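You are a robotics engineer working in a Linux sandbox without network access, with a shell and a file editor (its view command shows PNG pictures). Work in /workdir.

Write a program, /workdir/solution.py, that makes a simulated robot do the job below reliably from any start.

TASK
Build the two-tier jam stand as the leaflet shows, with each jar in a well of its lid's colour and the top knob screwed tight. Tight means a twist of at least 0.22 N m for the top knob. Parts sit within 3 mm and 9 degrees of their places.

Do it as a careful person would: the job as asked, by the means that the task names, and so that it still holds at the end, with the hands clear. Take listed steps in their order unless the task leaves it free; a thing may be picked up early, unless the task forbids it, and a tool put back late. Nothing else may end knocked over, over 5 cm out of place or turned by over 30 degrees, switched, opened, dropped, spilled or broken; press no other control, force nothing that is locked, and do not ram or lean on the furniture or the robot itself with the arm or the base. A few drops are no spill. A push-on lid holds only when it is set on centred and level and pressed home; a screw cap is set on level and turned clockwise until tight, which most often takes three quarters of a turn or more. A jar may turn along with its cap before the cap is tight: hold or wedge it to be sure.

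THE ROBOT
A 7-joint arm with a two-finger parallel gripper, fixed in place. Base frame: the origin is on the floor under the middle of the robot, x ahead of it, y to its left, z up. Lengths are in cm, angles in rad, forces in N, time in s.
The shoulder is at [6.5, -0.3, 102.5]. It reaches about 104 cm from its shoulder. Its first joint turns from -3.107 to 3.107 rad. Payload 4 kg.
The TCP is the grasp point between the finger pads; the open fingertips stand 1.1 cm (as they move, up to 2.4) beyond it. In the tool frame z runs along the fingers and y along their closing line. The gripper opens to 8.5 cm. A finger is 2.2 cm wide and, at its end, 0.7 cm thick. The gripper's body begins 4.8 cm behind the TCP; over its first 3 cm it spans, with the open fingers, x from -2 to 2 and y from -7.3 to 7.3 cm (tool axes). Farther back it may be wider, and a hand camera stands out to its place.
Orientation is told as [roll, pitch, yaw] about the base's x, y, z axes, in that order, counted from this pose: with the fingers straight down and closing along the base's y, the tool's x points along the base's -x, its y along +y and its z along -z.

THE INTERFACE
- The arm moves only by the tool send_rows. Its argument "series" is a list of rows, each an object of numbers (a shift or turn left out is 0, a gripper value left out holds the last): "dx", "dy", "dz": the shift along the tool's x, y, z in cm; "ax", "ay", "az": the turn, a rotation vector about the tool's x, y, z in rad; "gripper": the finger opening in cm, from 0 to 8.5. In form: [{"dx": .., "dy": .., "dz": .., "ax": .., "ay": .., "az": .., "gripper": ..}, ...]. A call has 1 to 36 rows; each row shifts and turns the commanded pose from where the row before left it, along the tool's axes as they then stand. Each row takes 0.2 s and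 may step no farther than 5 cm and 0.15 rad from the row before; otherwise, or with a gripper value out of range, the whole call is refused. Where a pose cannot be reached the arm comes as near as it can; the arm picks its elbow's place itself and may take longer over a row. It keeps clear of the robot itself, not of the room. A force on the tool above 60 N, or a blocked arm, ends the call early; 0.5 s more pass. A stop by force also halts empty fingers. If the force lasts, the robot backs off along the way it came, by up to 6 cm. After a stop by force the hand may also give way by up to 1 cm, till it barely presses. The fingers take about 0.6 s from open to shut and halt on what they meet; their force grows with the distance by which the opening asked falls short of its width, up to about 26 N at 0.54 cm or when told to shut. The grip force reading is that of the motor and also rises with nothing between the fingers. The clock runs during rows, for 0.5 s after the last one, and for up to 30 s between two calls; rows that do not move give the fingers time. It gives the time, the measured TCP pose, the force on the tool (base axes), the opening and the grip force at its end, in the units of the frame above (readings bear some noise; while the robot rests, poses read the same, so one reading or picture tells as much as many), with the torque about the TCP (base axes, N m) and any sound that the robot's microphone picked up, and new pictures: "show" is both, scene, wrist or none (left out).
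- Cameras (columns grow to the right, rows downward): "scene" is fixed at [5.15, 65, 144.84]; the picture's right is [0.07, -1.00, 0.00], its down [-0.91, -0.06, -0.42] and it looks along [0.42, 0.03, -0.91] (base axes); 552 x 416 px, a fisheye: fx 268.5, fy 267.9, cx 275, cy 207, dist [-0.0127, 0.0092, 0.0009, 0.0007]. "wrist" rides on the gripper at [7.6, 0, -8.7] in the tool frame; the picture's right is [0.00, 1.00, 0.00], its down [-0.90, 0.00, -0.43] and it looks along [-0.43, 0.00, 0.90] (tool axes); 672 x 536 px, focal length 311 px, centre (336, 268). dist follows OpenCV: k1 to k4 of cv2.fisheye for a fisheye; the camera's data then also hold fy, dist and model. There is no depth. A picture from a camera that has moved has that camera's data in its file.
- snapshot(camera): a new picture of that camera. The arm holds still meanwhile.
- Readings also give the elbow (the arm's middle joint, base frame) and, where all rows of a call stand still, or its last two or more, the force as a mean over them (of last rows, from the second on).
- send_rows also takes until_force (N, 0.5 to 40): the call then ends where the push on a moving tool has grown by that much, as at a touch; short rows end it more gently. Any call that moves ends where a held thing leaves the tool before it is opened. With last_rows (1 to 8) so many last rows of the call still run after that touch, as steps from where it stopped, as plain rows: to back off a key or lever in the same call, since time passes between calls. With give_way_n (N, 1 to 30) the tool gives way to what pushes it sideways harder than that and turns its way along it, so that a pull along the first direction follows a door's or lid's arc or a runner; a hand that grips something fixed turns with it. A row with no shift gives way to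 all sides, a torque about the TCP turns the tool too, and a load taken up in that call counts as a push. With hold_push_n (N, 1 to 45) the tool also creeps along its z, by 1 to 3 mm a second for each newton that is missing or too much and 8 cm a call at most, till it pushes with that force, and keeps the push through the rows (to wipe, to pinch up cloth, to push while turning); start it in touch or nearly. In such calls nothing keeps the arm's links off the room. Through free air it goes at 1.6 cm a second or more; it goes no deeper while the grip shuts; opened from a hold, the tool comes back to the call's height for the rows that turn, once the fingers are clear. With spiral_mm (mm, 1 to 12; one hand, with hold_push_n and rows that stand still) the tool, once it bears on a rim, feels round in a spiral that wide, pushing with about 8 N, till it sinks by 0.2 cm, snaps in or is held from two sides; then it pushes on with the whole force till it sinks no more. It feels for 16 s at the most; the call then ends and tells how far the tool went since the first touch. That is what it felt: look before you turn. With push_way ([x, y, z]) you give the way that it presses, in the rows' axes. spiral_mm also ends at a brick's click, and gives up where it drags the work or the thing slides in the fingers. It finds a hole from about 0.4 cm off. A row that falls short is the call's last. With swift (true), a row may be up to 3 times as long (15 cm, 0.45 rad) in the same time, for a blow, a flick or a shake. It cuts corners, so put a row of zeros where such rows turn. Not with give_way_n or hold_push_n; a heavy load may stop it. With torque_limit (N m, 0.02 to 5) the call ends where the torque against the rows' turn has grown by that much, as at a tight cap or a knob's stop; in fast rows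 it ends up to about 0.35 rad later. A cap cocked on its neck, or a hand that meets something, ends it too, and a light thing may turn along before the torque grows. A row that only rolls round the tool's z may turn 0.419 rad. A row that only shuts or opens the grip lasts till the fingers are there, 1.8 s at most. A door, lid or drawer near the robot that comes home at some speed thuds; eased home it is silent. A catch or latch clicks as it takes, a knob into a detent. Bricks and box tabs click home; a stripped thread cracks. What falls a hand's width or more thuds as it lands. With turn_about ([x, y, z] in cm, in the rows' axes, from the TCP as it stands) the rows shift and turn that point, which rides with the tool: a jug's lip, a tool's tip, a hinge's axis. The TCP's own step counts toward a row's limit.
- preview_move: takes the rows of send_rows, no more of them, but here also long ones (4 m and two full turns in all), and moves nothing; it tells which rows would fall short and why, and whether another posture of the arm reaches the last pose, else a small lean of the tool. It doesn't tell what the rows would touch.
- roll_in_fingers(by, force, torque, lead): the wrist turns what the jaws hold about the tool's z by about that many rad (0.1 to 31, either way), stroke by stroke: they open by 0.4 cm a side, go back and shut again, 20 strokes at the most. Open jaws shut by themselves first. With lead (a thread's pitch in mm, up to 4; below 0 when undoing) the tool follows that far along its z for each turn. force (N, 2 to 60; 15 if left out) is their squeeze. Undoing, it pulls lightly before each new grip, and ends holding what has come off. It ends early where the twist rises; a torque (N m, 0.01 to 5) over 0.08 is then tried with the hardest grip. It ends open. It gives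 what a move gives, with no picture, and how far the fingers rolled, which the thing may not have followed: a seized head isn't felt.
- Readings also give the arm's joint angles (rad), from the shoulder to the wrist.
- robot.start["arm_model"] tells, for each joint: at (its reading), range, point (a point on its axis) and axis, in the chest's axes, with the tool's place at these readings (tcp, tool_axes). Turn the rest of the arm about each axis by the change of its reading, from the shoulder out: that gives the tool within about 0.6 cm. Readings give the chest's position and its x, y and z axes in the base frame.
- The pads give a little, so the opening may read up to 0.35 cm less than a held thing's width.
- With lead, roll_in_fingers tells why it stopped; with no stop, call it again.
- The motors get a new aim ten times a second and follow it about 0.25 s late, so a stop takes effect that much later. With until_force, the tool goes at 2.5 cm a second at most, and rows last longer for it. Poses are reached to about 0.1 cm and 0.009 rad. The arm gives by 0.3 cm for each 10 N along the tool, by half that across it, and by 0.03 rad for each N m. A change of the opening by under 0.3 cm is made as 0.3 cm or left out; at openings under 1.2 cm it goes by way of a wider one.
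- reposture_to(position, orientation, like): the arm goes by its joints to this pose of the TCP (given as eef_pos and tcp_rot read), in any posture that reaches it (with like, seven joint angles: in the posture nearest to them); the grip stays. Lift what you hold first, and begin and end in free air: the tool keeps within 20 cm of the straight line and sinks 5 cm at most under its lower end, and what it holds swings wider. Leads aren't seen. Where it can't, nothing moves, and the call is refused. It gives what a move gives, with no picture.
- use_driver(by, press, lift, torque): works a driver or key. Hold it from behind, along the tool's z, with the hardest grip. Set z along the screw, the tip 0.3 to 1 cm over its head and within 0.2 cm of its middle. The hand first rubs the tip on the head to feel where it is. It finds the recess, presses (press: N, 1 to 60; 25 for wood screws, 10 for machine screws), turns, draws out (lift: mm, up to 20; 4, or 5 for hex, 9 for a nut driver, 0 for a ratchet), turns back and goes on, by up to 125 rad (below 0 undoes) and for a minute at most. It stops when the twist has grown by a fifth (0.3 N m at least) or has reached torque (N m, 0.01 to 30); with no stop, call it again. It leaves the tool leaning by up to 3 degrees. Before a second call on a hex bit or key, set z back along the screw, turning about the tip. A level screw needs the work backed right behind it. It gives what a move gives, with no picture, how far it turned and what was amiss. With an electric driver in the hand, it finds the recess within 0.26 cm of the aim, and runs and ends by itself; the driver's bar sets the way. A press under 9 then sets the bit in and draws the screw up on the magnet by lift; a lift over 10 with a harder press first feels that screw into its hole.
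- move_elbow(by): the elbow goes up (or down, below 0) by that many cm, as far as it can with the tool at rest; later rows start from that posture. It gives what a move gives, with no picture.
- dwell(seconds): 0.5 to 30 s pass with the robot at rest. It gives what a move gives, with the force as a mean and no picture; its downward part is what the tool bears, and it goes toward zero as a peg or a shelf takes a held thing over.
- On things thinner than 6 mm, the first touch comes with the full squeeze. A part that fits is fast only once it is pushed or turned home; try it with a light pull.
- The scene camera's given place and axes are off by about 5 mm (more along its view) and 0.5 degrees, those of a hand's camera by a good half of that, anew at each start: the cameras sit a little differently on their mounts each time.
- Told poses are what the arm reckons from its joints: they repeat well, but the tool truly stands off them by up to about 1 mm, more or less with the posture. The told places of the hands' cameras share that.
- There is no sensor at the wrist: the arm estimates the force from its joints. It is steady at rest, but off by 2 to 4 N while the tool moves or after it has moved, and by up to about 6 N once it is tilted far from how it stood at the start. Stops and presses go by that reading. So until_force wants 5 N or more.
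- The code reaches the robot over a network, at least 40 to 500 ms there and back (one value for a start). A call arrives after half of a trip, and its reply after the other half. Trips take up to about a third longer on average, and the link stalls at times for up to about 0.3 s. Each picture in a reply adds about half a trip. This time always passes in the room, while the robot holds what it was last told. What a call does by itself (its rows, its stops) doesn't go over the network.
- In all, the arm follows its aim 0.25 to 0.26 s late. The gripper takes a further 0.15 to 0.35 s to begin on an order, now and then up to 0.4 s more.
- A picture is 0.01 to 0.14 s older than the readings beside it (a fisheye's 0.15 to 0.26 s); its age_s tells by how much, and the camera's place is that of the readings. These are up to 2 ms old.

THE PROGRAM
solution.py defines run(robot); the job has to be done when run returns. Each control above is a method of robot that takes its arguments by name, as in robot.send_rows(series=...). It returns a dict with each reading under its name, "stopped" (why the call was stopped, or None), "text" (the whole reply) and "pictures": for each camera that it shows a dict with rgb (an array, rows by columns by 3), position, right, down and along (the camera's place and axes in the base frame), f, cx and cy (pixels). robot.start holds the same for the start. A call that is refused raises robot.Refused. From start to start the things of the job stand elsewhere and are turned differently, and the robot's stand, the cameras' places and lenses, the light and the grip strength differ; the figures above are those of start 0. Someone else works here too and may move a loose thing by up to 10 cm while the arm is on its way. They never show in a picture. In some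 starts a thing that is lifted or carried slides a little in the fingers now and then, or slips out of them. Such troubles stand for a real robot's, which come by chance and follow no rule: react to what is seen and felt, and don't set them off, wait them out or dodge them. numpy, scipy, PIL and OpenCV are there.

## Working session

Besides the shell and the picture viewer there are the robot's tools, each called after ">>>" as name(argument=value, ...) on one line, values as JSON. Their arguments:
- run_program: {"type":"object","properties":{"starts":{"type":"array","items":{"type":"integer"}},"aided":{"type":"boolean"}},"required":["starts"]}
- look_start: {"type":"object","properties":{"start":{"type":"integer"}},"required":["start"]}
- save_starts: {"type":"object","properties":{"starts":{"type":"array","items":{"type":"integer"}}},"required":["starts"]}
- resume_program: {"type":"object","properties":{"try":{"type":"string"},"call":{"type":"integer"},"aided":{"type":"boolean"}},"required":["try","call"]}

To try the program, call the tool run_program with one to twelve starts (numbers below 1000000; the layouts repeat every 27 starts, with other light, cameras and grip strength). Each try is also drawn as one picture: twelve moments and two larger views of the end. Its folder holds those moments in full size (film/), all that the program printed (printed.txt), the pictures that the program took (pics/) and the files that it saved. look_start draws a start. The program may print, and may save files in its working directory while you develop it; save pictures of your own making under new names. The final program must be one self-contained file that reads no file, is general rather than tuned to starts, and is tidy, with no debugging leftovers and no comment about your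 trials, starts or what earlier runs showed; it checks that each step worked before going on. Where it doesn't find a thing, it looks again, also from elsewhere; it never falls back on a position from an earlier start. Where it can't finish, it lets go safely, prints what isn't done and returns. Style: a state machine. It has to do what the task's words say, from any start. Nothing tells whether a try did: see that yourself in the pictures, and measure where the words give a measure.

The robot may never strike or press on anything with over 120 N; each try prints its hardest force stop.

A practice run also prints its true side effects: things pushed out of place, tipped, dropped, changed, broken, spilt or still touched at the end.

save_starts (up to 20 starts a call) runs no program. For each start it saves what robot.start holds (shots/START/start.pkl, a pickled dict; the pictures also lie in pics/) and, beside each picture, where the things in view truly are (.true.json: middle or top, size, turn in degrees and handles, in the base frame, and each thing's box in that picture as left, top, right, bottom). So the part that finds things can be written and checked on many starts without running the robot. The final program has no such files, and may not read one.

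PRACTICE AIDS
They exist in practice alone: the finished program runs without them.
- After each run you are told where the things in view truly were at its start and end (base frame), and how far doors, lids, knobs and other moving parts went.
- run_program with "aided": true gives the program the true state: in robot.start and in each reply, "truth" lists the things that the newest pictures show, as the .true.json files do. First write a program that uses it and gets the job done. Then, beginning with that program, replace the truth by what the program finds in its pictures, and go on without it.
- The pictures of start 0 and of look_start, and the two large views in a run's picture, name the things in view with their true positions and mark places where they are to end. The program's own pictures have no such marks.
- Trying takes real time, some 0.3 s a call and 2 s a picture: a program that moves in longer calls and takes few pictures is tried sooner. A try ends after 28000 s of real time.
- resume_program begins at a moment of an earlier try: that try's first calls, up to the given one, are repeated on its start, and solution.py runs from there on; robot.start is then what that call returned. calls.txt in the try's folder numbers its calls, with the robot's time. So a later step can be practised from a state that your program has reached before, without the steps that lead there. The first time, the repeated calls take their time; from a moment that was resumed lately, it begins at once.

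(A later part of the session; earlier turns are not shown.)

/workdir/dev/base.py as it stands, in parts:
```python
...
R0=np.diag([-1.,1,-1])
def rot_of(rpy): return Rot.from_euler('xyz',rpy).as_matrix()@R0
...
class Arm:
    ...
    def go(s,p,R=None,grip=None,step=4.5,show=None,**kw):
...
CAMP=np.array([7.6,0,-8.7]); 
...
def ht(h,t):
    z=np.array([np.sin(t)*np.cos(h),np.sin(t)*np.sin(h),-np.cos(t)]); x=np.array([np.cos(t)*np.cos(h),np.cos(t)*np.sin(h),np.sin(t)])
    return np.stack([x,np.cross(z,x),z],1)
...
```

```bash
cd /workdir; cut -c1-330 runs/005_start1/printed.txt | sed 's/ F \[.*g 8.5. / /' | head -42
```

```text
 [36.34, 23.98, 108.66] [0.004, -0.005, -0.335] q [1.491, 0.979, 2.152, 1.559, -0.902, 2.047, -3.058] el [10.31, 34.99, 125.5] None ['out of reach, approached as far as the arm can: row 9 (row 9: joint 6, 7 at its end (1 is at the shoulder); short by 3.8 cm and 0.035 rad)']
 [36.36, 24.01, 108.56] [0.003, -0.003, -0.342] q [1.489, 0.981, 2.15, 1.559, -0.906, 2.049, -3.065] el [10.4, 35.0, 125.39] None ['out of reach, approached as far as the arm can: row 1 (row 1: joint 6, 7 at its end (1 is at the shoulder); short by 1.7 cm and 0.122 rad)']
t0.2 [36.27, 23.99, 108.48] [0.003, -0.004, -0.346] q [1.491, 0.983, 2.154, 1.564, -0.904, 2.047, -3.065] el [10.31, 35.09, 125.4] None ['out of reach, approached as far as the arm can: row 1 (row 1: joint 6, 7 at its end (1 is at the shoulder); short by 1.9 cm and 0.122 rad)']
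t0.4 [36.27, 23.91, 108.39] [0.012, 0.0, -0.354] q [1.489, 0.981, 2.154, 1.573, -0.908, 2.046, -3.067] el [10.41, 34.99, 125.41] None ['out of reach, approached as far as the arm can: row 1 (row 1: joint 6, 7 at its end (1 is at the shoulder); short by 1.9 cm and 0.122 rad)']
t0.6 [36.29, 23.9, 108.29] [0.012, 0.0, -0.354] q [1.491, 0.983, 2.154, 1.576, -0.909, 2.044, -3.067] el [10.39, 35.09, 125.4] None ['out of reach, approached as far as the arm can: row 1 (row 1: joint 6, 7 at its end (1 is at the shoulder); short by 1.9 cm and 0.122 rad)']
t0.8 [36.29, 23.9, 108.29] [0.012, 0.0, -0.354] q [1.491, 0.983, 2.154, 1.576, -0.909, 2.044, -3.067] el [10.39, 35.09, 125.4] None ['out of reach, approached as far as the arm can: row 1 (row 1: joint 6, 7 at its end (1 is at the shoulder); short by 1.9 cm and 0.14 rad)']
t1.05 [36.17, 23.96, 108.21] [0.023, -0.005, -0.363] q [1.497, 0.984, 2.162, 1.59, -0.915, 2.039, -3.07] el [10.1, 35.1, 125.29] None ['out of reach, approached as far as the arm can: row 1 (row 1: joint 6, 7 at its end (1 is at the shoulder); short by 1.8 cm and 0.122 rad)']
d0.4 [36.13, 23.96, 108.09] [0.031, -0.002, -0.363] q [1.491, 0.991, 2.171, 1.597, -0.923, 2.047, -3.058] el [10.4, 35.3, 125.12] None ['out of reach, approached as far as the arm can: row 1 (row 1: joint 6, 7 at its end (1 is at the shoulder); short by 2.1 cm and 0.122 rad)']
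d0.8 [36.05, 23.96, 108.0] [0.031, -0.002, -0.361] q [1.494, 0.993, 2.173, 1.604, -0.923, 2.046, -3.056] el [10.18, 35.29, 125.0] None ['out of reach, approached as far as the arm can: row 1 (row 1: joint 6, 7 at its end (1 is at the shoulder); short by 2.5 cm and 0.122 rad)']
d1.2 [36.05, 24.04, 107.99] [0.036, 0.009, -0.361] q [1.487, 0.988, 2.164, 1.6, -0.927, 2.053, -3.058] el [10.51, 35.18, 125.2] None ['out of reach, approached as far as the arm can: row 1 (row 1: joint 6, 7 at its end (1 is at the shoulder); short by 2.8 cm and 0.122 rad)']
d0.8 [36.06, 24.07, 107.9] [0.036, 0.009, -0.361] q [1.489, 0.99, 2.164, 1.602, -0.927, 2.051, -3.056] el [10.5, 35.2, 125.1] None ['out of reach, approached as far as the arm can: row 1 (row 1: joint 6, 7 at its end (1 is at the shoulder); short by 2.5 cm and 0.122 rad)']
d0.4 [36.0, 24.04, 107.82] [0.044, 0.012, -0.37] q [1.489, 0.99, 2.166, 1.611, -0.93, 2.049, -3.06] el [10.39, 35.19, 125.21] None ['out of reach, approached as far as the arm can: row 1 (row 1: joint 6, 7 at its end (1 is at the shoulder); short by 2.1 cm and 0.122 rad)']
d0 [36.01, 24.15, 107.71] [0.044, 0.012, -0.37] q [1.489, 0.991, 2.166, 1.613, -0.934, 2.049, -3.061] el [10.41, 35.32, 125.1] None ['out of reach, approached as far as the arm can: row 1 (row 1: joint 6, 7 at its end (1 is at the shoulder); short by 1.8 cm and 0.122 rad)']
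d-0.4 [35.9, 24.11, 107.74] [0.054, 0.017, -0.379] q [1.489, 0.988, 2.168, 1.62, -0.937, 2.049, -3.065] el [10.4, 35.19, 125.19] None ['out of reach, approached as far as the arm can: row 1 (row 1: joint 6, 7 at its end (1 is at the shoulder); short by 1.6 cm and 0.14 rad)']
d-0.8 [35.97, 24.12, 107.6] [0.061, 0.019, -0.377] q [1.489, 0.986, 2.166, 1.628, -0.941, 2.047, -3.06] el [10.51, 35.1, 125.32] None ['out of reach, approached as far as the arm can: row 1 (row 1: joint 6, 7 at its end (1 is at the shoulder); short by 1.3 cm and 0.122 rad)']
d-1.2 [35.92, 24.09, 107.55] [0.061, 0.019, -0.386] q [1.489, 0.988, 2.168, 1.63, -0.941, 2.047, -3.065] el [10.39, 35.21, 125.22] None ['out of reach, approached as far as the arm can: row 1 (row 1: joint 6, 7 at its end (1 is at the shoulder); short by 1.2 cm and 0.122 rad)']
d-0.6 [35.91, 24.08, 107.47] [0.073, 0.016, -0.386] q [1.494, 0.988, 2.173, 1.644, -0.946, 2.039, -3.06] el [10.21, 35.2, 125.19] None ['out of reach, approached as far as the arm can: row 1 (row 1: joint 6, 7 at its end (1 is at the shoulder); short by 1.5 cm and 0.14 rad)']
d0 [35.79, 24.08, 107.38] [0.073, 0.016, -0.394] q [1.496, 0.991, 2.176, 1.651, -0.946, 2.039, -3.065] el [10.21, 35.3, 125.08] None ['out of reach, approached as far as the arm can: row 1 (row 1: joint 6, 7 at its end (1 is at the shoulder); short by 1.8 cm and 0.122 rad)']
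t0.8 [35.82, 24.17, 107.39] [0.077, 0.026, -0.394] q [1.491, 0.986, 2.169, 1.648, -0.949, 2.046, -3.067] el [10.41, 35.09, 125.3] None ['out of reach, approached as far as the arm can: row 1 (row 1: joint 6, 7 at its end (1 is at the shoulder); short by 2.5 cm and 0.122 rad)']
t0.6 [35.8, 24.16, 107.28] [0.079, 0.026, -0.394] q [1.491, 0.988, 2.168, 1.649, -0.949, 2.044, -3.067] el [10.4, 35.21, 125.19] None ['out of reach, approached as far as the arm can: row 1 (row 1: joint 6, 7 at its end (1 is at the shoulder); short by 2.8 cm and 0.14 rad)']
t0.4 [35.71, 24.19, 107.25] [0.085, 0.023, -0.4] q [1.496, 0.988, 2.176, 1.662, -0.953, 2.04, -3.067] el [10.21, 35.19, 125.2] None ['out of reach, approached as far as the arm can: row 1 (row 1: joint 6, 7 at its end (1 is at the shoulder); short by 2.8 cm and 0.122 rad)']
t0.2 [35.69, 24.15, 107.15] [0.086, 0.024, -0.402] q [1.491, 0.997, 2.183, 1.663, -0.956, 2.049, -3.06] el [10.4, 35.41, 124.91] None ['out of reach, approached as far as the arm can: row 1 (row 1: joint 6, 7 at its end (1 is at the shoulder); short by 2.7 cm and 0.122 rad)']
t0 [35.71, 24.15, 107.05] [0.085, 0.024, -0.4] q [1.491, 0.998, 2.182, 1.665, -0.958, 2.046, -3.058] el [10.4, 35.41, 124.91] None ['out of reach, approached as far as the arm can: row 1 (row 1: joint 6, 7 at its end (1 is at the shoulder); short by 2.8 cm and 0.122 rad)']
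t0.2 [35.6, 24.26, 107.04] [0.086, 0.024, -0.408] q [1.494, 1.002, 2.185, 1.667, -0.96, 2.049, -3.067] el [10.28, 35.5, 124.71] None ['out of reach, approached as far as the arm can: row 1 (row 1: joint 6, 7 at its end (1 is at the shoulder); short by 2.8 cm and 0.122 rad)']
t0.4 [35.6, 24.27, 106.93] [0.086, 0.024, -0.408] q [1.494, 1.002, 2.185, 1.67, -0.96, 2.047, -3.067] el [10.28, 35.5, 124.71] None ['out of reach, approached as far as the arm can: row 1 (row 1: joint 6, 7 at its end (1 is at the shoulder); short by 2.7 cm and 0.122 rad)']
t0.6 [35.6, 24.26, 106.93] [0.092, 0.028, -0.408] q [1.492, 0.998, 2.183, 1.676, -0.963, 2.047, -3.063] el [10.29, 35.41, 124.8] None ['out of reach, approached as far as the arm can: row 1 (row 1: joint 6, 7 at its end (1 is at the shoulder); short by 2.7 cm and 0.14 rad)']
t0.8 [35.5, 24.23, 106.79] [0.1, 0.031, -0.415] q [1.494, 0.998, 2.187, 1.686, -0.965, 2.044, -3.065] el [10.29, 35.41, 124.8] None ['out of reach, approached as far as the arm can: row 1 (row 1: joint 6, 7 at its end (1 is at the shoulder); short by 2.5 cm and 0.122 rad)']
t1.05 [35.5, 24.29, 106.72] [0.106, 0.033, -0.414] q [1.494, 0.997, 2.183, 1.691, -0.969, 2.044, -3.063] el [10.31, 35.4, 124.9] None ['out of reach, approached as far as the arm can: row 1 (row 1: joint 6, 7 at its end (1 is at the shoulder); short by 2.2 cm and 0.122 rad)']
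d0 [35.49, 24.28, 106.65] [0.106, 0.033, -0.423] q [1.494, 1.0, 2.185, 1.693, -0.97, 2.044, -3.068] el [10.3, 35.49, 124.81] None ['out of reach, approached as far as the arm can: row 1 (row 1: joint 6, 7 at its end (1 is at the shoulder); short by 1.9 cm and 0.14 rad)']
d-0.5 [35.44, 24.28, 106.61] [0.115, 0.038, -0.422] q [1.494, 0.997, 2.185, 1.702, -0.972, 2.042, -3.065] el [10.29, 35.4, 124.9] None ['out of reach, approached as far as the arm can: row 1 (row 1: joint 6, 7 at its end (1 is at the shoulder); short by 1.5 cm and 0.14 rad)']
d-1 [35.44, 24.26, 106.49] [0.122, 0.042, -0.431] q [1.492, 0.997, 2.187, 1.71, -0.977, 2.042, -3.068] el [10.29, 35.4, 124.9] None ['out of reach, approached as far as the arm can: row 1 (row 1: joint 6, 7 at its end (1 is at the shoulder); short by 1.3 cm and 0.14 rad)']
t0.8 [35.41, 24.27, 106.43] [0.125, 0.033, -0.431] q [1.496, 1.004, 2.197, 1.719, -0.981, 2.04, -3.061] el [10.19, 35.6, 124.58] None ['out of reach, approached as far as the arm can: row 1 (row 1: joint 6, 7 at its end (1 is at the shoulder); short by 1.3 cm and 0.122 rad)']
t0.6 [35.31, 24.27, 106.42] [0.126, 0.033, -0.44] q [1.499, 1.005, 2.201, 1.721, -0.981, 2.042, -3.068] el [10.1, 35.6, 124.6] None ['out of reach, approached as far as the arm can: row 1 (row 1: joint 6, 7 at its end (1 is at the shoulder); short by 1.3 cm and 0.122 rad)']
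t0.4 [35.3, 24.24, 106.33] [0.134, 0.037, -0.44] q [1.497, 1.004, 2.199, 1.728, -0.984, 2.04, -3.063] el [10.19, 35.49, 124.69] None ['out of reach, approached as far as the arm can: row 1 (row 1: joint 6, 7 at its end (1 is at the shoulder); short by 1.3 cm and 0.122 rad)']
t0.2 [35.28, 24.26, 106.23] [0.134, 0.036, -0.448] q [1.492, 1.014, 2.21, 1.731, -0.99, 2.049, -3.063] el [10.41, 35.79, 124.3] None ['out of reach, approached as far as the arm can: row 1 (row 1: joint 6, 7 at its end (1 is at the shoulder); short by 1.3 cm and 0.14 rad)']
t0 [35.32, 24.14, 106.23] [0.134, 0.036, -0.448] q [1.491, 1.012, 2.21, 1.733, -0.988, 2.049, -3.06] el [10.4, 35.7, 124.29] None ['out of reach, approached as far as the arm can: row 1 (row 1: joint 6, 7 at its end (1 is at the shoulder); short by 1.3 cm and 0.14 rad)']
{'stopped': None, 'text': 'would fall short: row 2, 3 (row 2: joint 6, 7 at its end (1 is at the shoulder); short by 22.1 cm and 0.0 rad; another posture of the arm reaches the last pose)', 'would fall short': 'row 2, 3 (row 2: joint 6, 7 at its end (1 is at the shoulder); short by 22.1 cm and 0.0 rad; another posture of the arm
 [35.31, 24.15, 106.23] [0.134, 0.036, -0.448] q [1.491, 1.012, 2.21, 1.733, -0.988, 2.049, -3.06] el [10.4, 35.7, 124.29] None ['out of reach, approached as far as the arm can: row 1 (row 1: joint 6, 7 at its end (1 is at the shoulder); short by 2.1 cm and 0.14 rad)']
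 [35.23, 24.17, 106.15] [0.136, 0.033, -0.456] q [1.496, 1.016, 2.217, 1.742, -0.99, 2.046, -3.065] el [10.2, 35.81, 124.21] None []
 [35.18, 24.25, 106.13] [0.136, 0.033, -0.456] q [1.499, 1.018, 2.217, 1.742, -0.99, 2.046, -3.065] el [10.2, 35.9, 124.2] F [0.5, -0.1, 0.7] M [-0.27, 0.17, -0.09] g 2.0 None []
 [35.1, 24.39, 106.13] [0.136, 0.033, -0.452] q [1.503, 1.018, 2.217, 1.742, -0.991, 2.047, -3.067] el [9.99, 35.9, 124.09] None []
 [35.02, 24.57, 106.1] [0.142, 0.024, -0.443] q [1.511, 1.021, 2.222, 1.747, -0.995, 2.04, -3.061] el [9.7, 36.0, 124.0] F [0.6, -1.9, 0.9] M [0.11, 0.2, -0.09] g 4.2 None []
```

```bash
cd /workdir; cat >> dev/base.py <<'EOF'
SH=np.array([6.,0,102.47]); LU,LF,LT=42.1,31.43,30.95
def Rz(a): return Rot.from_euler('z',a).as_matrix()
def Ry(a): return Rot.from_euler('y',a).as_matrix()
def wrap(a): return (a+np.pi)%(2*np.pi)-np.pi
def ik(p,R,sw=0.,flip=False):
    W=np.array(p)-LT*R[:,2]-SH; d=np.linalg.norm(W)
    if d>LU+LF or d<LU-LF: return None
    u=W/d; up=np.array([0,0,1.])-u*u[2]; up/=np.linalg.norm(up); side=np.cross(up,u)
    ca=(LU**2+d*d-LF**2)/(2*LU*d); E=LU*(ca*u+np.sqrt(1-ca*ca)*(np.cos(sw)*up+np.sin(sw)*side))
    q1=np.arctan2(E[1],E[0]); q2=np.arccos(E[2]/LU); A=Rz(q1)@Ry(q2)
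    f=A.T@(W-E)/LF; q4=np.arccos(f[2]); q3=-np.arctan2(f[1],f[0]); A=A@Rz(-q3)@Ry(q4)
    M=A.T@R; q6=np.arccos(M[2,2]); q5=-np.arctan2(M[1,2],M[0,2])
    if flip: q6=-q6; q5=wrap(q5+np.pi)
    N=(Rz(-q5)@Ry(q6)).T@M; q7=wrap(np.pi-np.arctan2(N[1,0],N[0,0]))
    return np.array([q1,q2,q3,q4,q5,q6,q7])
def rpy_of(R): return [float(v) for v in Rot.from_matrix(R@R0).as_euler('xyz')]
def brief(r,tag=''):
    print(tag,np.round(r['eef_pos'],1),'q',np.round(r['joint angles'],2),r['stopped'] or '',[l[-60:] for l in r['text'].split('\n') if 'reach' in l] or '')
def repost(a,p,R,sw=0,flip=False):
    a.last=a.r.reposture_to(position=[float(v) for v in p],orientation=rpy_of(R),like=[float(v) for v in ik(p,R,sw,flip)]); return a.last
EOF
cat dev/base.py > solution.py; cat >> solution.py <<'EOF'
def run(robot):
    a=Arm(robot); shots=[]
    S=np.array([6.5,-.3])
    def P(r,az,z): return [S[0]+r*np.cos(az),S[1]+r*np.sin(az),z]
    az=1.1
    print(ik(P(50,az,110),ht(az,0)).round(2))
    brief(repost(a,P(50,az,110),ht(az,0)))
    for t in (.2,.4,.6,.8,1.05): brief(a.go(P(55,az,105),ht(az,t)),f't{t}')
    for d in (.4,.8,1.2,.6,0,-.6,-1.2,-.6,0): brief(a.go(P(55,az,105),ht(az+d,1.05)),f'd{d}')
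    for t in (.7,.35,0): brief(a.go(P(55,az,105),ht(az+.5,t)),f't{t}')
    for t in (.35,.7,1.05): brief(a.go(P(55,az,105),ht(az+.5,t)),f't{t}')
    for d in (0,-.5,-1): brief(a.go(P(55,az,105),ht(az+d,1.05)),f'd{d}')
    for t in (.7,.35,0): brief(a.go(P(55,az,105),ht(az-1,t)),f't{t}')
    brief(repost(a,P(55,az,110),ht(az,0)))
    for h,g in ((1.57,8.5),(1.57,2.0),(3.0,8.5),(3.0,4.2),(3.0,2.0)):
        r=a.go([27,52,104],ht(h,0),grip=g); r=robot.send_rows(series=[{}]*4,show='both'); a.last=r; brief(r); shots.append(r)
    pickle.dump(shots,open('shots.pkl','wb'))
EOF
```

```text
(no output)
```

>>> run_program(starts=[1])

```text
start 1: the program ran to its end; ended at 76 s after 38 calls; force stops 0; side effects: none; picture: runs/006_start1/film.png
truly, at the start (base frame, cm): jam stand foot middle [54.9, 22.3, 84.3], turned -54.0 degrees; large tier middle [35.1, 53.7, 75.4], turned 45.0 degrees; small tier middle [73.7, 14.6, 75.4], turned -44.0 degrees; strawberry jam jar middle [64.2, -22.9, 76.1], turned 88.0 degrees; marmalade jar middle [85.9, 5.5, 76.1], turned 40.0 degrees; strawberry jam jar middle [42.6, 12.6, 76.1], turned -80.0 degrees; marmalade jar middle [58.1, -12.2, 76.1], turned 130.0 degrees; strawberry jam jar middle [36.1, 22.9, 76.1], turned 140.0 degrees; marmalade jar middle [60.7, -2.4, 76.1], turned -145.0 degrees; strawberry jam jar middle [84.5, -9.4, 76.1], turned 9.0 degrees; marmalade jar middle [61.3, 7.1, 76.1], turned -132.0 degrees; grape jelly jar middle [55.3, 2.8, 76.1], turned -149.0 degrees; grape jelly jar middle [69.6, -12.7, 76.1], turned 43.0 degrees; grape jelly jar middle [40.0, 31.9, 76.1], turned -127.0 degrees; grape jelly jar middle [51.1, 38.5, 76.1], turned -67.0 degrees; short black sleeve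 middle [30.0, 19.2, 75.0], turned -62.0 degrees
truly, at the end (base frame, cm): jam stand foot middle [54.9, 22.3, 84.3], turned -54.0 degrees; large tier middle [35.1, 53.7, 75.4], turned 45.0 degrees; small tier middle [73.7, 14.6, 75.4], turned -44.0 degrees; strawberry jam jar middle [64.2, -22.9, 76.1], turned 88.0 degrees; marmalade jar middle [85.9, 5.5, 76.1], turned 40.0 degrees; strawberry jam jar middle [42.6, 12.6, 76.1], turned -80.0 degrees; marmalade jar middle [58.1, -12.2, 76.1], turned 130.0 degrees; strawberry jam jar middle [36.1, 22.9, 76.1], turned 140.0 degrees; marmalade jar middle [60.7, -2.4, 76.1], turned -145.0 degrees; strawberry jam jar middle [84.5, -9.4, 76.1], turned 9.0 degrees; marmalade jar middle [61.3, 7.1, 76.1], turned -132.0 degrees; grape jelly jar middle [55.3, 2.8, 76.1], turned -149.0 degrees; grape jelly jar middle [69.6, -12.7, 76.1], turned 43.0 degrees; grape jelly jar middle [40.0, 31.9, 76.1], turned -127.0 degrees; grape jelly jar middle [51.1, 38.5, 76.1], turned -67.0 degrees; short black sleeve middle [30.0, 19.2, 75.0], turned -62.0 degrees
[ 1.09  0.46  0.    1.09 -0.    1.59  0.01]
 [ 29.2  44.3 110. ] q [ 1.06  0.46 -0.04  1.09  0.02  1.59 -0.  ]  
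t0.2 [ 31.4  48.7 105.1] q [ 1.05  0.44 -0.06  1.3   0.02  1.21  0.  ]  
t0.4 [ 31.4  48.7 104.9] q [ 1.04  0.31 -0.06  1.55  0.03  0.88 -0.01]  
t0.6 [ 31.5  48.7 105. ] q [ 1.02  0.22 -0.07  1.79  0.02  0.54 -0.  ]  
t0.8 [ 31.4  48.7 105. ] q [ 0.97  0.16 -0.12  2.   -0.04  0.18  0.06]  
t1.05 [ 31.5  48.7 105. ] q [ 0.91  0.18 -0.19  2.23 -0.05 -0.31  0.08]  
d0.4 [ 31.4  48.8 105.1] q [-0.11  0.53 -1.18  2.1   1.03 -0.14 -0.36]  
d0.8 [ 31.4  48.7 104.9] q [-0.15  1.28 -1.8   1.82  0.99  0.67  0.27]  
d1.2 [ 31.4  48.7 105. ] q [ 0.03  1.45 -1.94  1.45  0.76  1.18  0.79]  
d0.6 [ 31.5  48.6 105. ] q [-0.21  1.02 -1.63  1.98  1.14  0.36 -0.12]  
d0 [ 31.4  48.8 105. ] q [ 0.94  0.18 -0.15  2.24  0.   -0.32  0.03]  
d-0.6 [ 31.4  48.8 105. ] q [ 1.73  0.33  0.26  2.03 -1.66 -0.74  0.98]  
d-1.2 [ 31.5  48.6 105. ] q [ 1.66  0.62  0.11  1.5  -2.13 -1.35  1.07]  
d-0.6 [ 31.4  48.7 105. ] q [ 1.58  0.32  0.08  2.02 -1.63 -0.81  0.97]  
d0 [ 31.5  48.7 105. ] q [ 0.81  0.19 -0.31  2.23 -0.14 -0.33  0.18]  
t0.7 [ 31.5  48.8 105.1] q [-0.    0.58 -1.28  1.76  0.37  0.56  0.31]  
t0.35 [ 31.4  48.7 104.9] q [ 0.36  0.6  -1.08  1.4   0.45  1.11  0.2 ]  
t0 [ 31.6  48.7 105.1] q [ 0.7   0.73 -0.9   1.    0.55  1.61  0.17]  
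t0.35 [ 31.4  48.7 104.9] q [ 0.36  0.58 -1.06  1.41  0.44  1.1   0.2 ]  
t0.7 [ 31.4  48.8 105.1] q [ 0.    0.58 -1.28  1.76  0.38  0.57  0.3 ]  
t1.05 [ 31.5  48.7 105. ] q [-0.2   0.74 -1.38  2.05  0.43  0.05  0.41]  
d0 [ 31.4  48.7 105. ] q [ 0.56  0.22 -0.6   2.23 -0.32 -0.34  0.38]  
d-0.5 [ 31.4  48.7 105. ] q [ 1.29  0.29 -0.22  2.08 -1.47 -0.79  0.93]  
d-1 [ 31.4  48.8 105. ] q [ 1.46  0.53 -0.2   1.68 -1.9  -1.3   1.  ]  
t0.7 [ 31.5  48.7 105. ] q [ 1.24  0.47 -0.31  1.51 -2.24 -1.23  1.38]  
t0.35 [ 31.3  48.8 105. ] q [ 1.02  0.51 -0.43  1.28 -2.58 -1.33  1.74]  
t0 [ 31.6  48.6 105.1] q [ 0.83  0.65 -0.56  1.01 -2.82 -1.56  1.95]  
 [ 31.4  48.7 110. ] q [ 1.08  0.6  -0.03  0.85  0.02  1.69  0.  ]  
 [ 27.  52. 104.] q [ 1.12  0.63 -0.14  0.99  0.08  1.52  0.33]  
 [ 27.   52.  103.9] q [ 1.12  0.63 -0.14  0.99  0.08  1.52  0.34]  
 [ 27.   52.  104.1] q [ 0.98  0.67 -0.46  0.98  0.28  1.55  1.64]  
 [ 27.  52. 104.] q [ 0.98  0.66 -0.46  0.99  0.28  1.53  1.64]  
 [ 27.  52. 104.] q [ 0.98  0.67 -0.46  0.98  0.28  1.55  1.64]
```

```bash
cd /workdir; tr '\n' ';' < runs/006_start1/calls.txt | sed 's/send_rows//g' | cut -c1-500; python3 -c "
import pickle,cv2,numpy as np,sys
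sys.path.insert(0,'dev'); from base import *
S=pickle.load(open('runs/006_start1/shots.pkl','rb'))
ims=[s['pictures']['scene']['rgb'][:,:,::-1] for s in S]
g=lambda i:((i/255.)**.6*255).astype(np.uint8)
cv2.imwrite('pics/a.png',np.hstack([cv2.resize(g(ims[i][0:300,120:420]),None,fx=2,fy=2,interpolation=cv2.INTER_CUBIC) for i in (0,2,4)]))
"
```

```text
1 8.7 s reposture_to;2 9.6 s ;3 10.6 s ;4 11.6 s ;5 12.5 s ;6 13.6 s ;7 15.5 s ;8 17.0 s ;9 18.2 s ;10 19.8 s ;11 22.2 s ;12 24.7 s ;13 26.2 s ;14 28.0 s ;15 30.1 s ;16 31.9 s ;17 33.1 s ;18 34.2 s ;19 35.5 s ;20 36.7 s ;21 38.1 s ;22 39.9 s ;23 41.8 s ;24 43.1 s ;25 44.3 s ;26 45.5 s ;27 46.7 s ;28 60.5 s reposture_to;29 61.9 s ;30 63.3 s ;31 64.7 s ;32 66.1 s ;33 68.9 s ;34 70.3 s ;35 71.8 s ;36 73.2 s ;37 74.5 s ;38 75.9 s ;
```

View /workdir/pics/a.png

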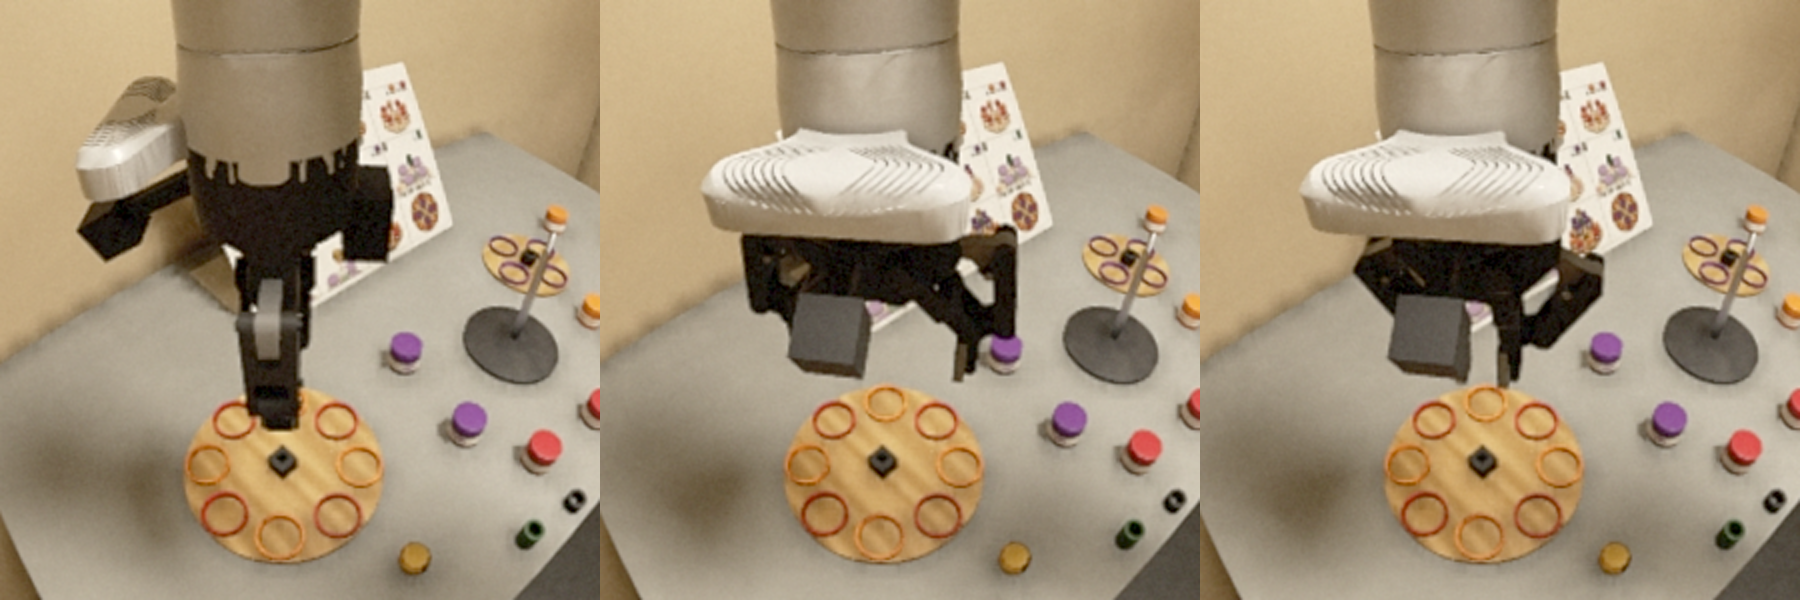

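```bash
cd /workdir; cat >> dev/base.py <<'EOF'
def proj(p,X):
    c=(np.atleast_2d(X)-np.array(p['position']))@np.array([p['right'],p['down'],p['along']]).T
    if p.get('model')=='fisheye':
        r=np.hypot(c[:,0],c[:,1]); t=np.arctan2(r,c[:,2]); k=p['dist']
        s=t*(1+k[0]*t**2+k[1]*t**4+k[2]*t**6+k[3]*t**8)/np.maximum(r,1e-9)
    else: s=1/c[:,2]
    return np.stack([p['cx']+p['f']*c[:,0]*s,p['cy']+p.get('fy',p['f'])*c[:,1]*s],1)
EOF
cat dev/base.py > solution.py; cat >> solution.py <<'EOF'
def run(robot):
    a=Arm(robot); shots=[]
    c=robot.start['pictures']['scene']; o=np.array(c['position']); print(o,c['along'])
    # side-on views: tool y (then x) points at the scene camera
    mid=np.array([26.,50,108]); v=o-mid; v/=np.linalg.norm(v)
    z=np.cross(v,[0,1,0.]); z/=np.linalg.norm(z); z*=-np.sign(z[2])
    mid=np.array([30.,50,112]); v=o-mid; v/=np.linalg.norm(v); z=np.cross(v,[0,1,0.]); z/=np.linalg.norm(z); z*=-np.sign(z[2])
    x=np.array([0,1.,0]); R=np.stack([x,np.cross(z,x),z],1); print(R)
    brief(repost(a,mid+8*z,R))
    for g in (8.5,4.2,2.0,0):
        r=robot.send_rows(series=[{'gripper':g}]*8,show='both'); a.last=r; brief(r); shots.append(r)
    R=R@Rz(np.pi/2)
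    brief(repost(a,mid+8*z,R))
    for g in (8.5,6,4.2,3,2.0,0):
        r=robot.send_rows(series=[{'gripper':g}]*8,show='both'); a.last=r; brief(r); shots.append(r)
    pickle.dump(shots,open('shots.pkl','wb'))
EOF
```

```text
(no output)
```

>>> run_program(starts=[1], aided=true)

```text
start 1: the program ran to its end; ended at 43 s after 12 calls; force stops 0; side effects: none; picture: runs/007_start1/film.png
truly, at the start (base frame, cm): jam stand foot middle [54.9, 22.3, 84.3], turned -54.0 degrees; large tier middle [35.1, 53.7, 75.4], turned 45.0 degrees; small tier middle [73.7, 14.6, 75.4], turned -44.0 degrees; strawberry jam jar middle [64.2, -22.9, 76.1], turned 88.0 degrees; marmalade jar middle [85.9, 5.5, 76.1], turned 40.0 degrees; strawberry jam jar middle [42.6, 12.6, 76.1], turned -80.0 degrees; marmalade jar middle [58.1, -12.2, 76.1], turned 130.0 degrees; strawberry jam jar middle [36.1, 22.9, 76.1], turned 140.0 degrees; marmalade jar middle [60.7, -2.4, 76.1], turned -145.0 degrees; strawberry jam jar middle [84.5, -9.4, 76.1], turned 9.0 degrees; marmalade jar middle [61.3, 7.1, 76.1], turned -132.0 degrees; grape jelly jar middle [55.3, 2.8, 76.1], turned -149.0 degrees; grape jelly jar middle [69.6, -12.7, 76.1], turned 43.0 degrees; grape jelly jar middle [40.0, 31.9, 76.1], turned -127.0 degrees; grape jelly jar middle [51.1, 38.5, 76.1], turned -67.0 degrees; short black sleeve middle [30.0, 19.2, 75.0], turned -62.0 degrees
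truly, at the end (base frame, cm): jam stand foot middle [54.9, 22.3, 84.3], turned -54.0 degrees; large tier middle [35.1, 53.7, 75.4], turned 45.0 degrees; small tier middle [73.7, 14.6, 75.4], turned -44.0 degrees; strawberry jam jar middle [64.2, -22.9, 76.1], turned 88.0 degrees; marmalade jar middle [85.9, 5.5, 76.1], turned 40.0 degrees; strawberry jam jar middle [42.6, 12.6, 76.1], turned -80.0 degrees; marmalade jar middle [58.1, -12.2, 76.1], turned 130.0 degrees; strawberry jam jar middle [36.1, 22.9, 76.1], turned 140.0 degrees; marmalade jar middle [60.7, -2.4, 76.1], turned -145.0 degrees; strawberry jam jar middle [84.5, -9.4, 76.1], turned 9.0 degrees; marmalade jar middle [61.3, 7.1, 76.1], turned -132.0 degrees; grape jelly jar middle [55.3, 2.8, 76.1], turned -149.0 degrees; grape jelly jar middle [69.6, -12.7, 76.1], turned 43.0 degrees; grape jelly jar middle [40.0, 31.9, 76.1], turned -127.0 degrees; grape jelly jar middle [51.1, 38.5, 76.1], turned -67.0 degrees; short black sleeve middle [30.0, 19.2, 75.0], turned -62.0 degrees
[  5.19  50.   128.91] [ 0.5594  0.0122 -0.8288]
[[ 0.          0.82631893 -0.56320247]
 [ 1.          0.          0.        ]
 [ 0.         -0.56320247 -0.82631893]]
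 [ 25.5  50.  105.4] q [ 0.91  0.82 -0.06  0.76 -0.46  1.9   0.53]  
 [ 25.5  50.  105.4] q [ 0.91  0.82 -0.06  0.76 -0.46  1.9   0.53]  
 [ 25.5  50.  105.4] q [ 0.91  0.82 -0.06  0.76 -0.46  1.9   0.53]  
 [ 25.5  50.  105.4] q [ 0.91  0.82 -0.06  0.76 -0.46  1.9   0.53]  
 [ 25.5  50.  105.4] q [ 0.91  0.82 -0.06  0.76 -0.46  1.9   0.53]  
 [ 25.5  50.  105.4] q [ 0.93  0.82 -0.01  0.76 -0.49  1.91 -1.02]  
 [ 25.5  50.  105.4] q [ 0.93  0.82 -0.01  0.76 -0.49  1.91 -1.02]  
 [ 25.5  50.  105.4] q [ 0.93  0.82 -0.01  0.76 -0.49  1.91 -1.02]  
 [ 25.5  50.  105.4] q [ 0.93  0.82 -0.01  0.76 -0.49  1.91 -1.02]  
 [ 25.5  50.  105.4] q [ 0.93  0.82 -0.01  0.76 -0.49  1.91 -1.02]  
 [ 25.5  50.  105.4] q [ 0.93  0.82 -0.01  0.76 -0.49  1.91 -1.02]  
 [ 25.5  50.  105.4] q [ 0.93  0.82 -0.01  0.76 -0.49  1.91 -1.02]
```

```bash
cd /workdir; cat > dev/handgrid.py <<'EOF'
import pickle,cv2,numpy as np,sys
sys.path.insert(0,'dev'); from base import *
S=pickle.load(open('runs/007_start1/shots.pkl','rb'))
g=lambda i:((i/255.)**.55*255).astype(np.uint8)
out=[]
for i,ax in ((2,0),(4,1),(6,1),(8,1)):
    s=S[i]; p=s['pictures']['scene']; R=rot_of(s['tcp_rot']); T=np.array(s['eef_pos'])
    k=20; u,v=np.meshgrid(np.arange(-11,11,1/k),np.arange(-26,4,1/k))
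    X=T+u.reshape(-1,1)*R[:,ax]+v.reshape(-1,1)*R[:,2]
    uv=proj(p,X).astype(np.float32).reshape(*u.shape,2)
    im=cv2.remap(g(p['rgb'][:,:,::-1]),uv[...,0],uv[...,1],cv2.INTER_CUBIC)
    for a in range(-10,11,2):
        cv2.line(im,((a+11)*k,0),((a+11)*k,600),(0,255,0) if a else (0,0,255),1); cv2.putText(im,str(a),((a+11)*k,595),0,.4,(255,0,0),1)
    for a in range(-24,4,2):
        cv2.line(im,(0,(a+26)*k),(440,(a+26)*k),(0,255,0) if a else (0,0,255),1); cv2.putText(im,str(a),(0,(a+26)*k),0,.4,(255,0,0),1)
    out.append(im)
cv2.imwrite('pics/a.png',np.hstack(out))
cv2.imwrite('pics/b.png',np.hstack([cv2.resize(g(S[i]['pictures']['wrist']['rgb'][:,:,::-1]),None,fx=.7,fy=.7) for i in (4,6,8,9)]))
EOF
python3 dev/handgrid.py
```

```text
(no output)
```

View /workdir/pics/a.png

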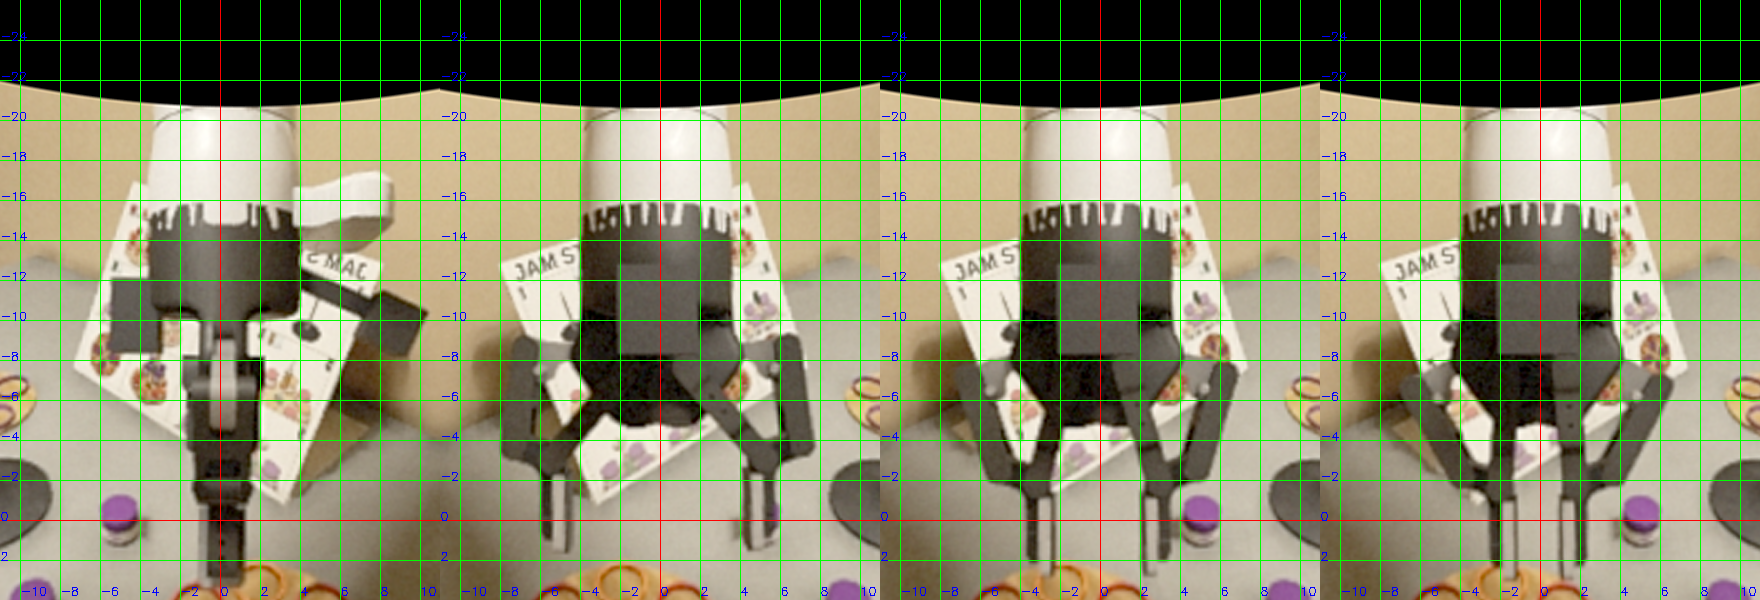

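View /workdir/pics/b.png

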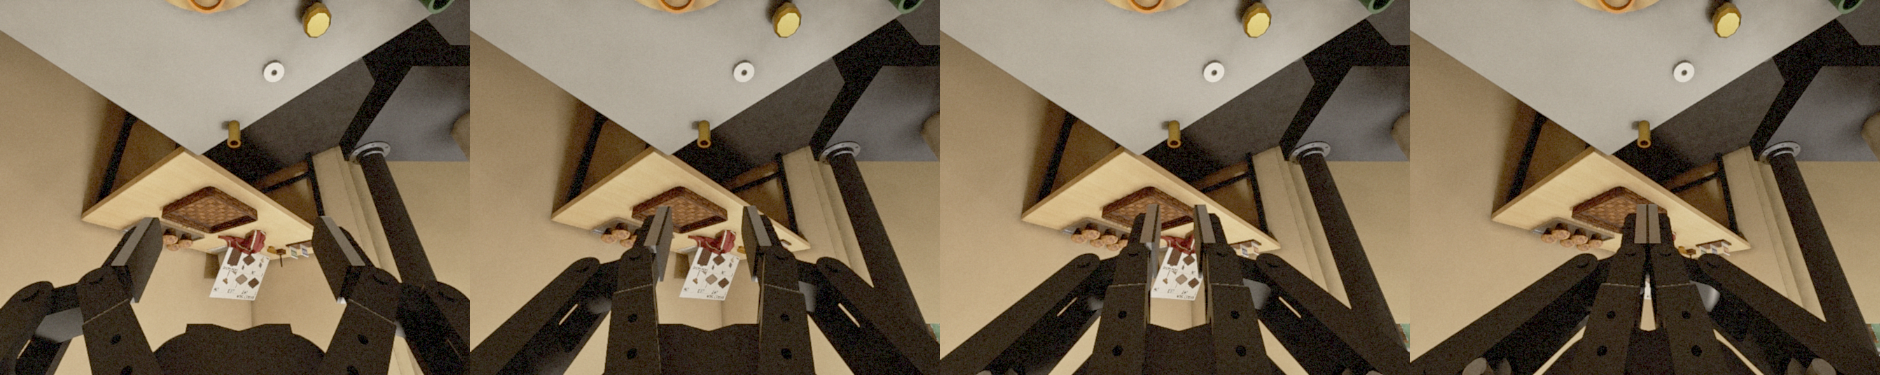

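```bash
cd /workdir; cat >> dev/base.py <<'EOF'
CAMR=np.array([[0,1.,0],[-0.9032,0,-0.4294],[-0.4294,0,0.9032]])
def view(target,dist,h,t,up=0.):
    """tool pose whose camera has the target at dist, `up` rad above the picture's middle"""
    R=ht(h,t); d=R@(np.cos(up)*CAMR[2]-np.sin(up)*CAMR[1])
    return np.array(target)-d*dist-R@CAMP,R
def azim(p): return np.arctan2(p[1],p[0]-6)
def snap(a,p,R,joint=True,**k):
    if joint: repost(a,p,R,**k)
    else: a.go(p,R)
    a.last=a.r.send_rows(series=[{}],show='wrist'); return a.last
EOF
cat dev/base.py > solution.py; cat >> solution.py <<'EOF'
import time
def run(robot):
    a=Arm(robot); shots=[]
    def S(t,d,dh,tilt,up=0.,joint=False):
        p,R=view(t,d,azim(t)+dh,tilt,up); r=snap(a,p,R,joint); brief(r); shots.append(r)
    repost(a,[45,40,112],ht(.8,.4))
    top=[50.6,45.5,93.5]
    for dh,t in ((0,.5),(0,.95),(.6,1.1),(-.6,1.1)): S(top,9,dh,t,.35,True)
    S([50.6,45.5,80],30,0,.6,.2,True)
    repost(a,[40,55,105],ht(1,.6))
    S([34.6,66.5,75],24,0,.55,.2); S([34.6,66.5,76],12,0,.9,.3)
    S([12.6,79.1,76],12,0,.9,.3)
    for t in ([6.1,66.4,74.5],[8.5,58,75],[17.5,54.7,76]): S(t,13,0,1.0,.25)
    a.go([30,45,95]); S([38.5,43,77],12,0,1.0,.3)
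    a.go([38,30,95]); S([46.7,30.5,77],15,-.1,1.0,.2)
    a.go([55,25,100]); S([72.1,40.8,75],18,-.3,.7,.2)
    pickle.dump(shots,open('shots.pkl','wb'))
EOF
```

```text
(no output)
```

>>> run_program(starts=[0], aided=true)

```text
start 0: the program ran to its end; ended at 86 s after 33 calls; force stops 0; side effects: js foot on the floor; js washer on the floor; picture: runs/008_start0/film.png
truly, at the start (base frame, cm): jam stand foot middle [50.6, 45.5, 84.3], turned -46.0 degrees; large tier middle [34.6, 66.5, 75.4], turned -164.0 degrees; small tier middle [72.1, 40.8, 75.4], turned 41.0 degrees; strawberry jam jar middle [60.4, 10.1, 76.1], turned 100.0 degrees; marmalade jar middle [66.9, 3.2, 76.1], turned 111.0 degrees; strawberry jam jar middle [63.7, 29.5, 76.1], turned -18.0 degrees; marmalade jar middle [54.2, 14.5, 76.1], turned -13.0 degrees; strawberry jam jar middle [64.6, 55.0, 76.1], turned 44.0 degrees; marmalade jar middle [70.6, 23.4, 76.1], turned -33.0 degrees; strawberry jam jar middle [46.7, 30.5, 76.1], turned -21.0 degrees; marmalade jar middle [76.5, 16.7, 76.1], turned 21.0 degrees; grape jelly jar middle [50.8, 22.2, 76.1], turned -25.0 degrees; grape jelly jar middle [69.9, 12.8, 76.1], turned -69.0 degrees; grape jelly jar middle [77.2, 2.8, 76.1], turned -3.0 degrees; grape jelly jar middle [82.2, 29.6, 76.1], turned 81.0 degrees; short black sleeve middle [8.5, 58.0, 75.0], turned -19.0 degrees
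truly, at the end (base frame, cm): jam stand foot middle [50.6, 45.5, 84.3], turned -46.0 degrees; large tier middle [19.7, 56.0, 75.4], turned -154.0 degrees; small tier middle [72.1, 40.8, 75.4], turned 41.0 degrees; strawberry jam jar middle [60.4, 10.1, 76.1], turned 100.0 degrees; strawberry jam jar middle [63.7, 29.5, 76.1], turned -18.0 degrees; marmalade jar middle [54.2, 14.5, 76.1], turned -13.0 degrees; strawberry jam jar middle [64.6, 55.0, 76.1], turned 44.0 degrees; marmalade jar middle [70.6, 23.4, 76.1], turned -33.0 degrees; strawberry jam jar middle [49.9, 29.9, 76.1], turned -41.0 degrees; grape jelly jar middle [50.8, 22.2, 76.1], turned -25.0 degrees; grape jelly jar middle [77.2, 2.8, 76.1], turned -3.0 degrees; grape jelly jar middle [82.2, 29.6, 76.1], turned 81.0 degrees; long brass sleeve middle [39.0, 43.3, 76.6], turned 65.0 degrees; green sleeve middle [-0.7, 82.4, 75.7], turned 30.0 degrees; top knob middle [26.7, 45.7, 75.8], turned 136.0 degrees; jam stand leaflet middle [77.3, 65.9, 87.3], turned -44.0 degrees
 [46.4 41.2 90.5] q [ 0.79  0.5  -0.    1.84  0.01  0.3  -0.  ]  
 [47.7 42.6 88.2] q [ 0.79  0.64  0.    2.2  -0.   -0.64  0.  ]  
 [50.  42.2 87.6] q [ 0.37  0.83  0.    1.96 -1.91  0.95  2.76]  
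 [47.3 44.8 87.6] q [ 1.18  0.83 -0.06  1.95  1.92  0.98 -2.74]  
 [42.3 37.1 96.6] q [ 0.78  0.26 -0.02  2.03  0.05  0.25 -0.05]  
 [31.  58.  86.5] q [ 1.14  0.65 -0.04  1.74  0.12  0.2  -0.1 ]  
 [32.6 61.7 76.1] q [ 1.2   1.01  0.05  1.92  0.04 -0.74 -0.07]  
STOP stopped in row 6: the arm was blocked (hand on something outside); the commanded pose is now the measured one
 [13.1 74.2 76.2] q [ 1.47  1.06 -0.01  1.67 -0.04 -0.54  0.03]  
 [ 6.  61.6 76.1] q [ 1.54  1.08 -0.05  2.14 -0.02 -1.15  0.05]  
STOP stopped in row 3: the arm was blocked (hand on something outside); the commanded pose is now the measured one
 [ 8.6 53.4 76.2] q [ 1.49  1.18 -0.03  2.4   0.01 -1.55  0.05]  
 [15.8 49.6 76.2] q [ 1.38  1.16  0.02  2.47  0.01 -1.53 -0.01]  
 [34.7 38.9 75.4] q [ 0.41  1.39 -0.62  2.51 -0.01 -1.63  0.71]  
 [35.5 37.2 75.9] q [ 0.12  1.65 -1.    2.53 -0.09 -1.65  1.22]  
 [64.2 38.6 79.6] q [ 0.08  1.51 -1.47  1.59 -0.93 -1.39  1.62]
```

```bash
cd /workdir; python3 -c "
import pickle,cv2,numpy as np,sys
sys.path.insert(0,'dev'); from base import *
S=pickle.load(open('runs/008_start0/shots.pkl','rb'))
g=lambda i:((i/255.)**.7*255).astype(np.uint8)
ims=[g(s['pictures']['wrist']['rgb'][::-1,::-1,::-1]) for s in S]
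cv2.imwrite('pics/a.png',np.hstack([cv2.resize(ims[i][150:450,256:416],None,fx=2.5,fy=2.5,interpolation=cv2.INTER_CUBIC) for i in (0,1,2,3)]))
cv2.imwrite('pics/b.png',np.hstack([ims[i] for i in (4,5,6)]))
"
```

```text
(no output)
```

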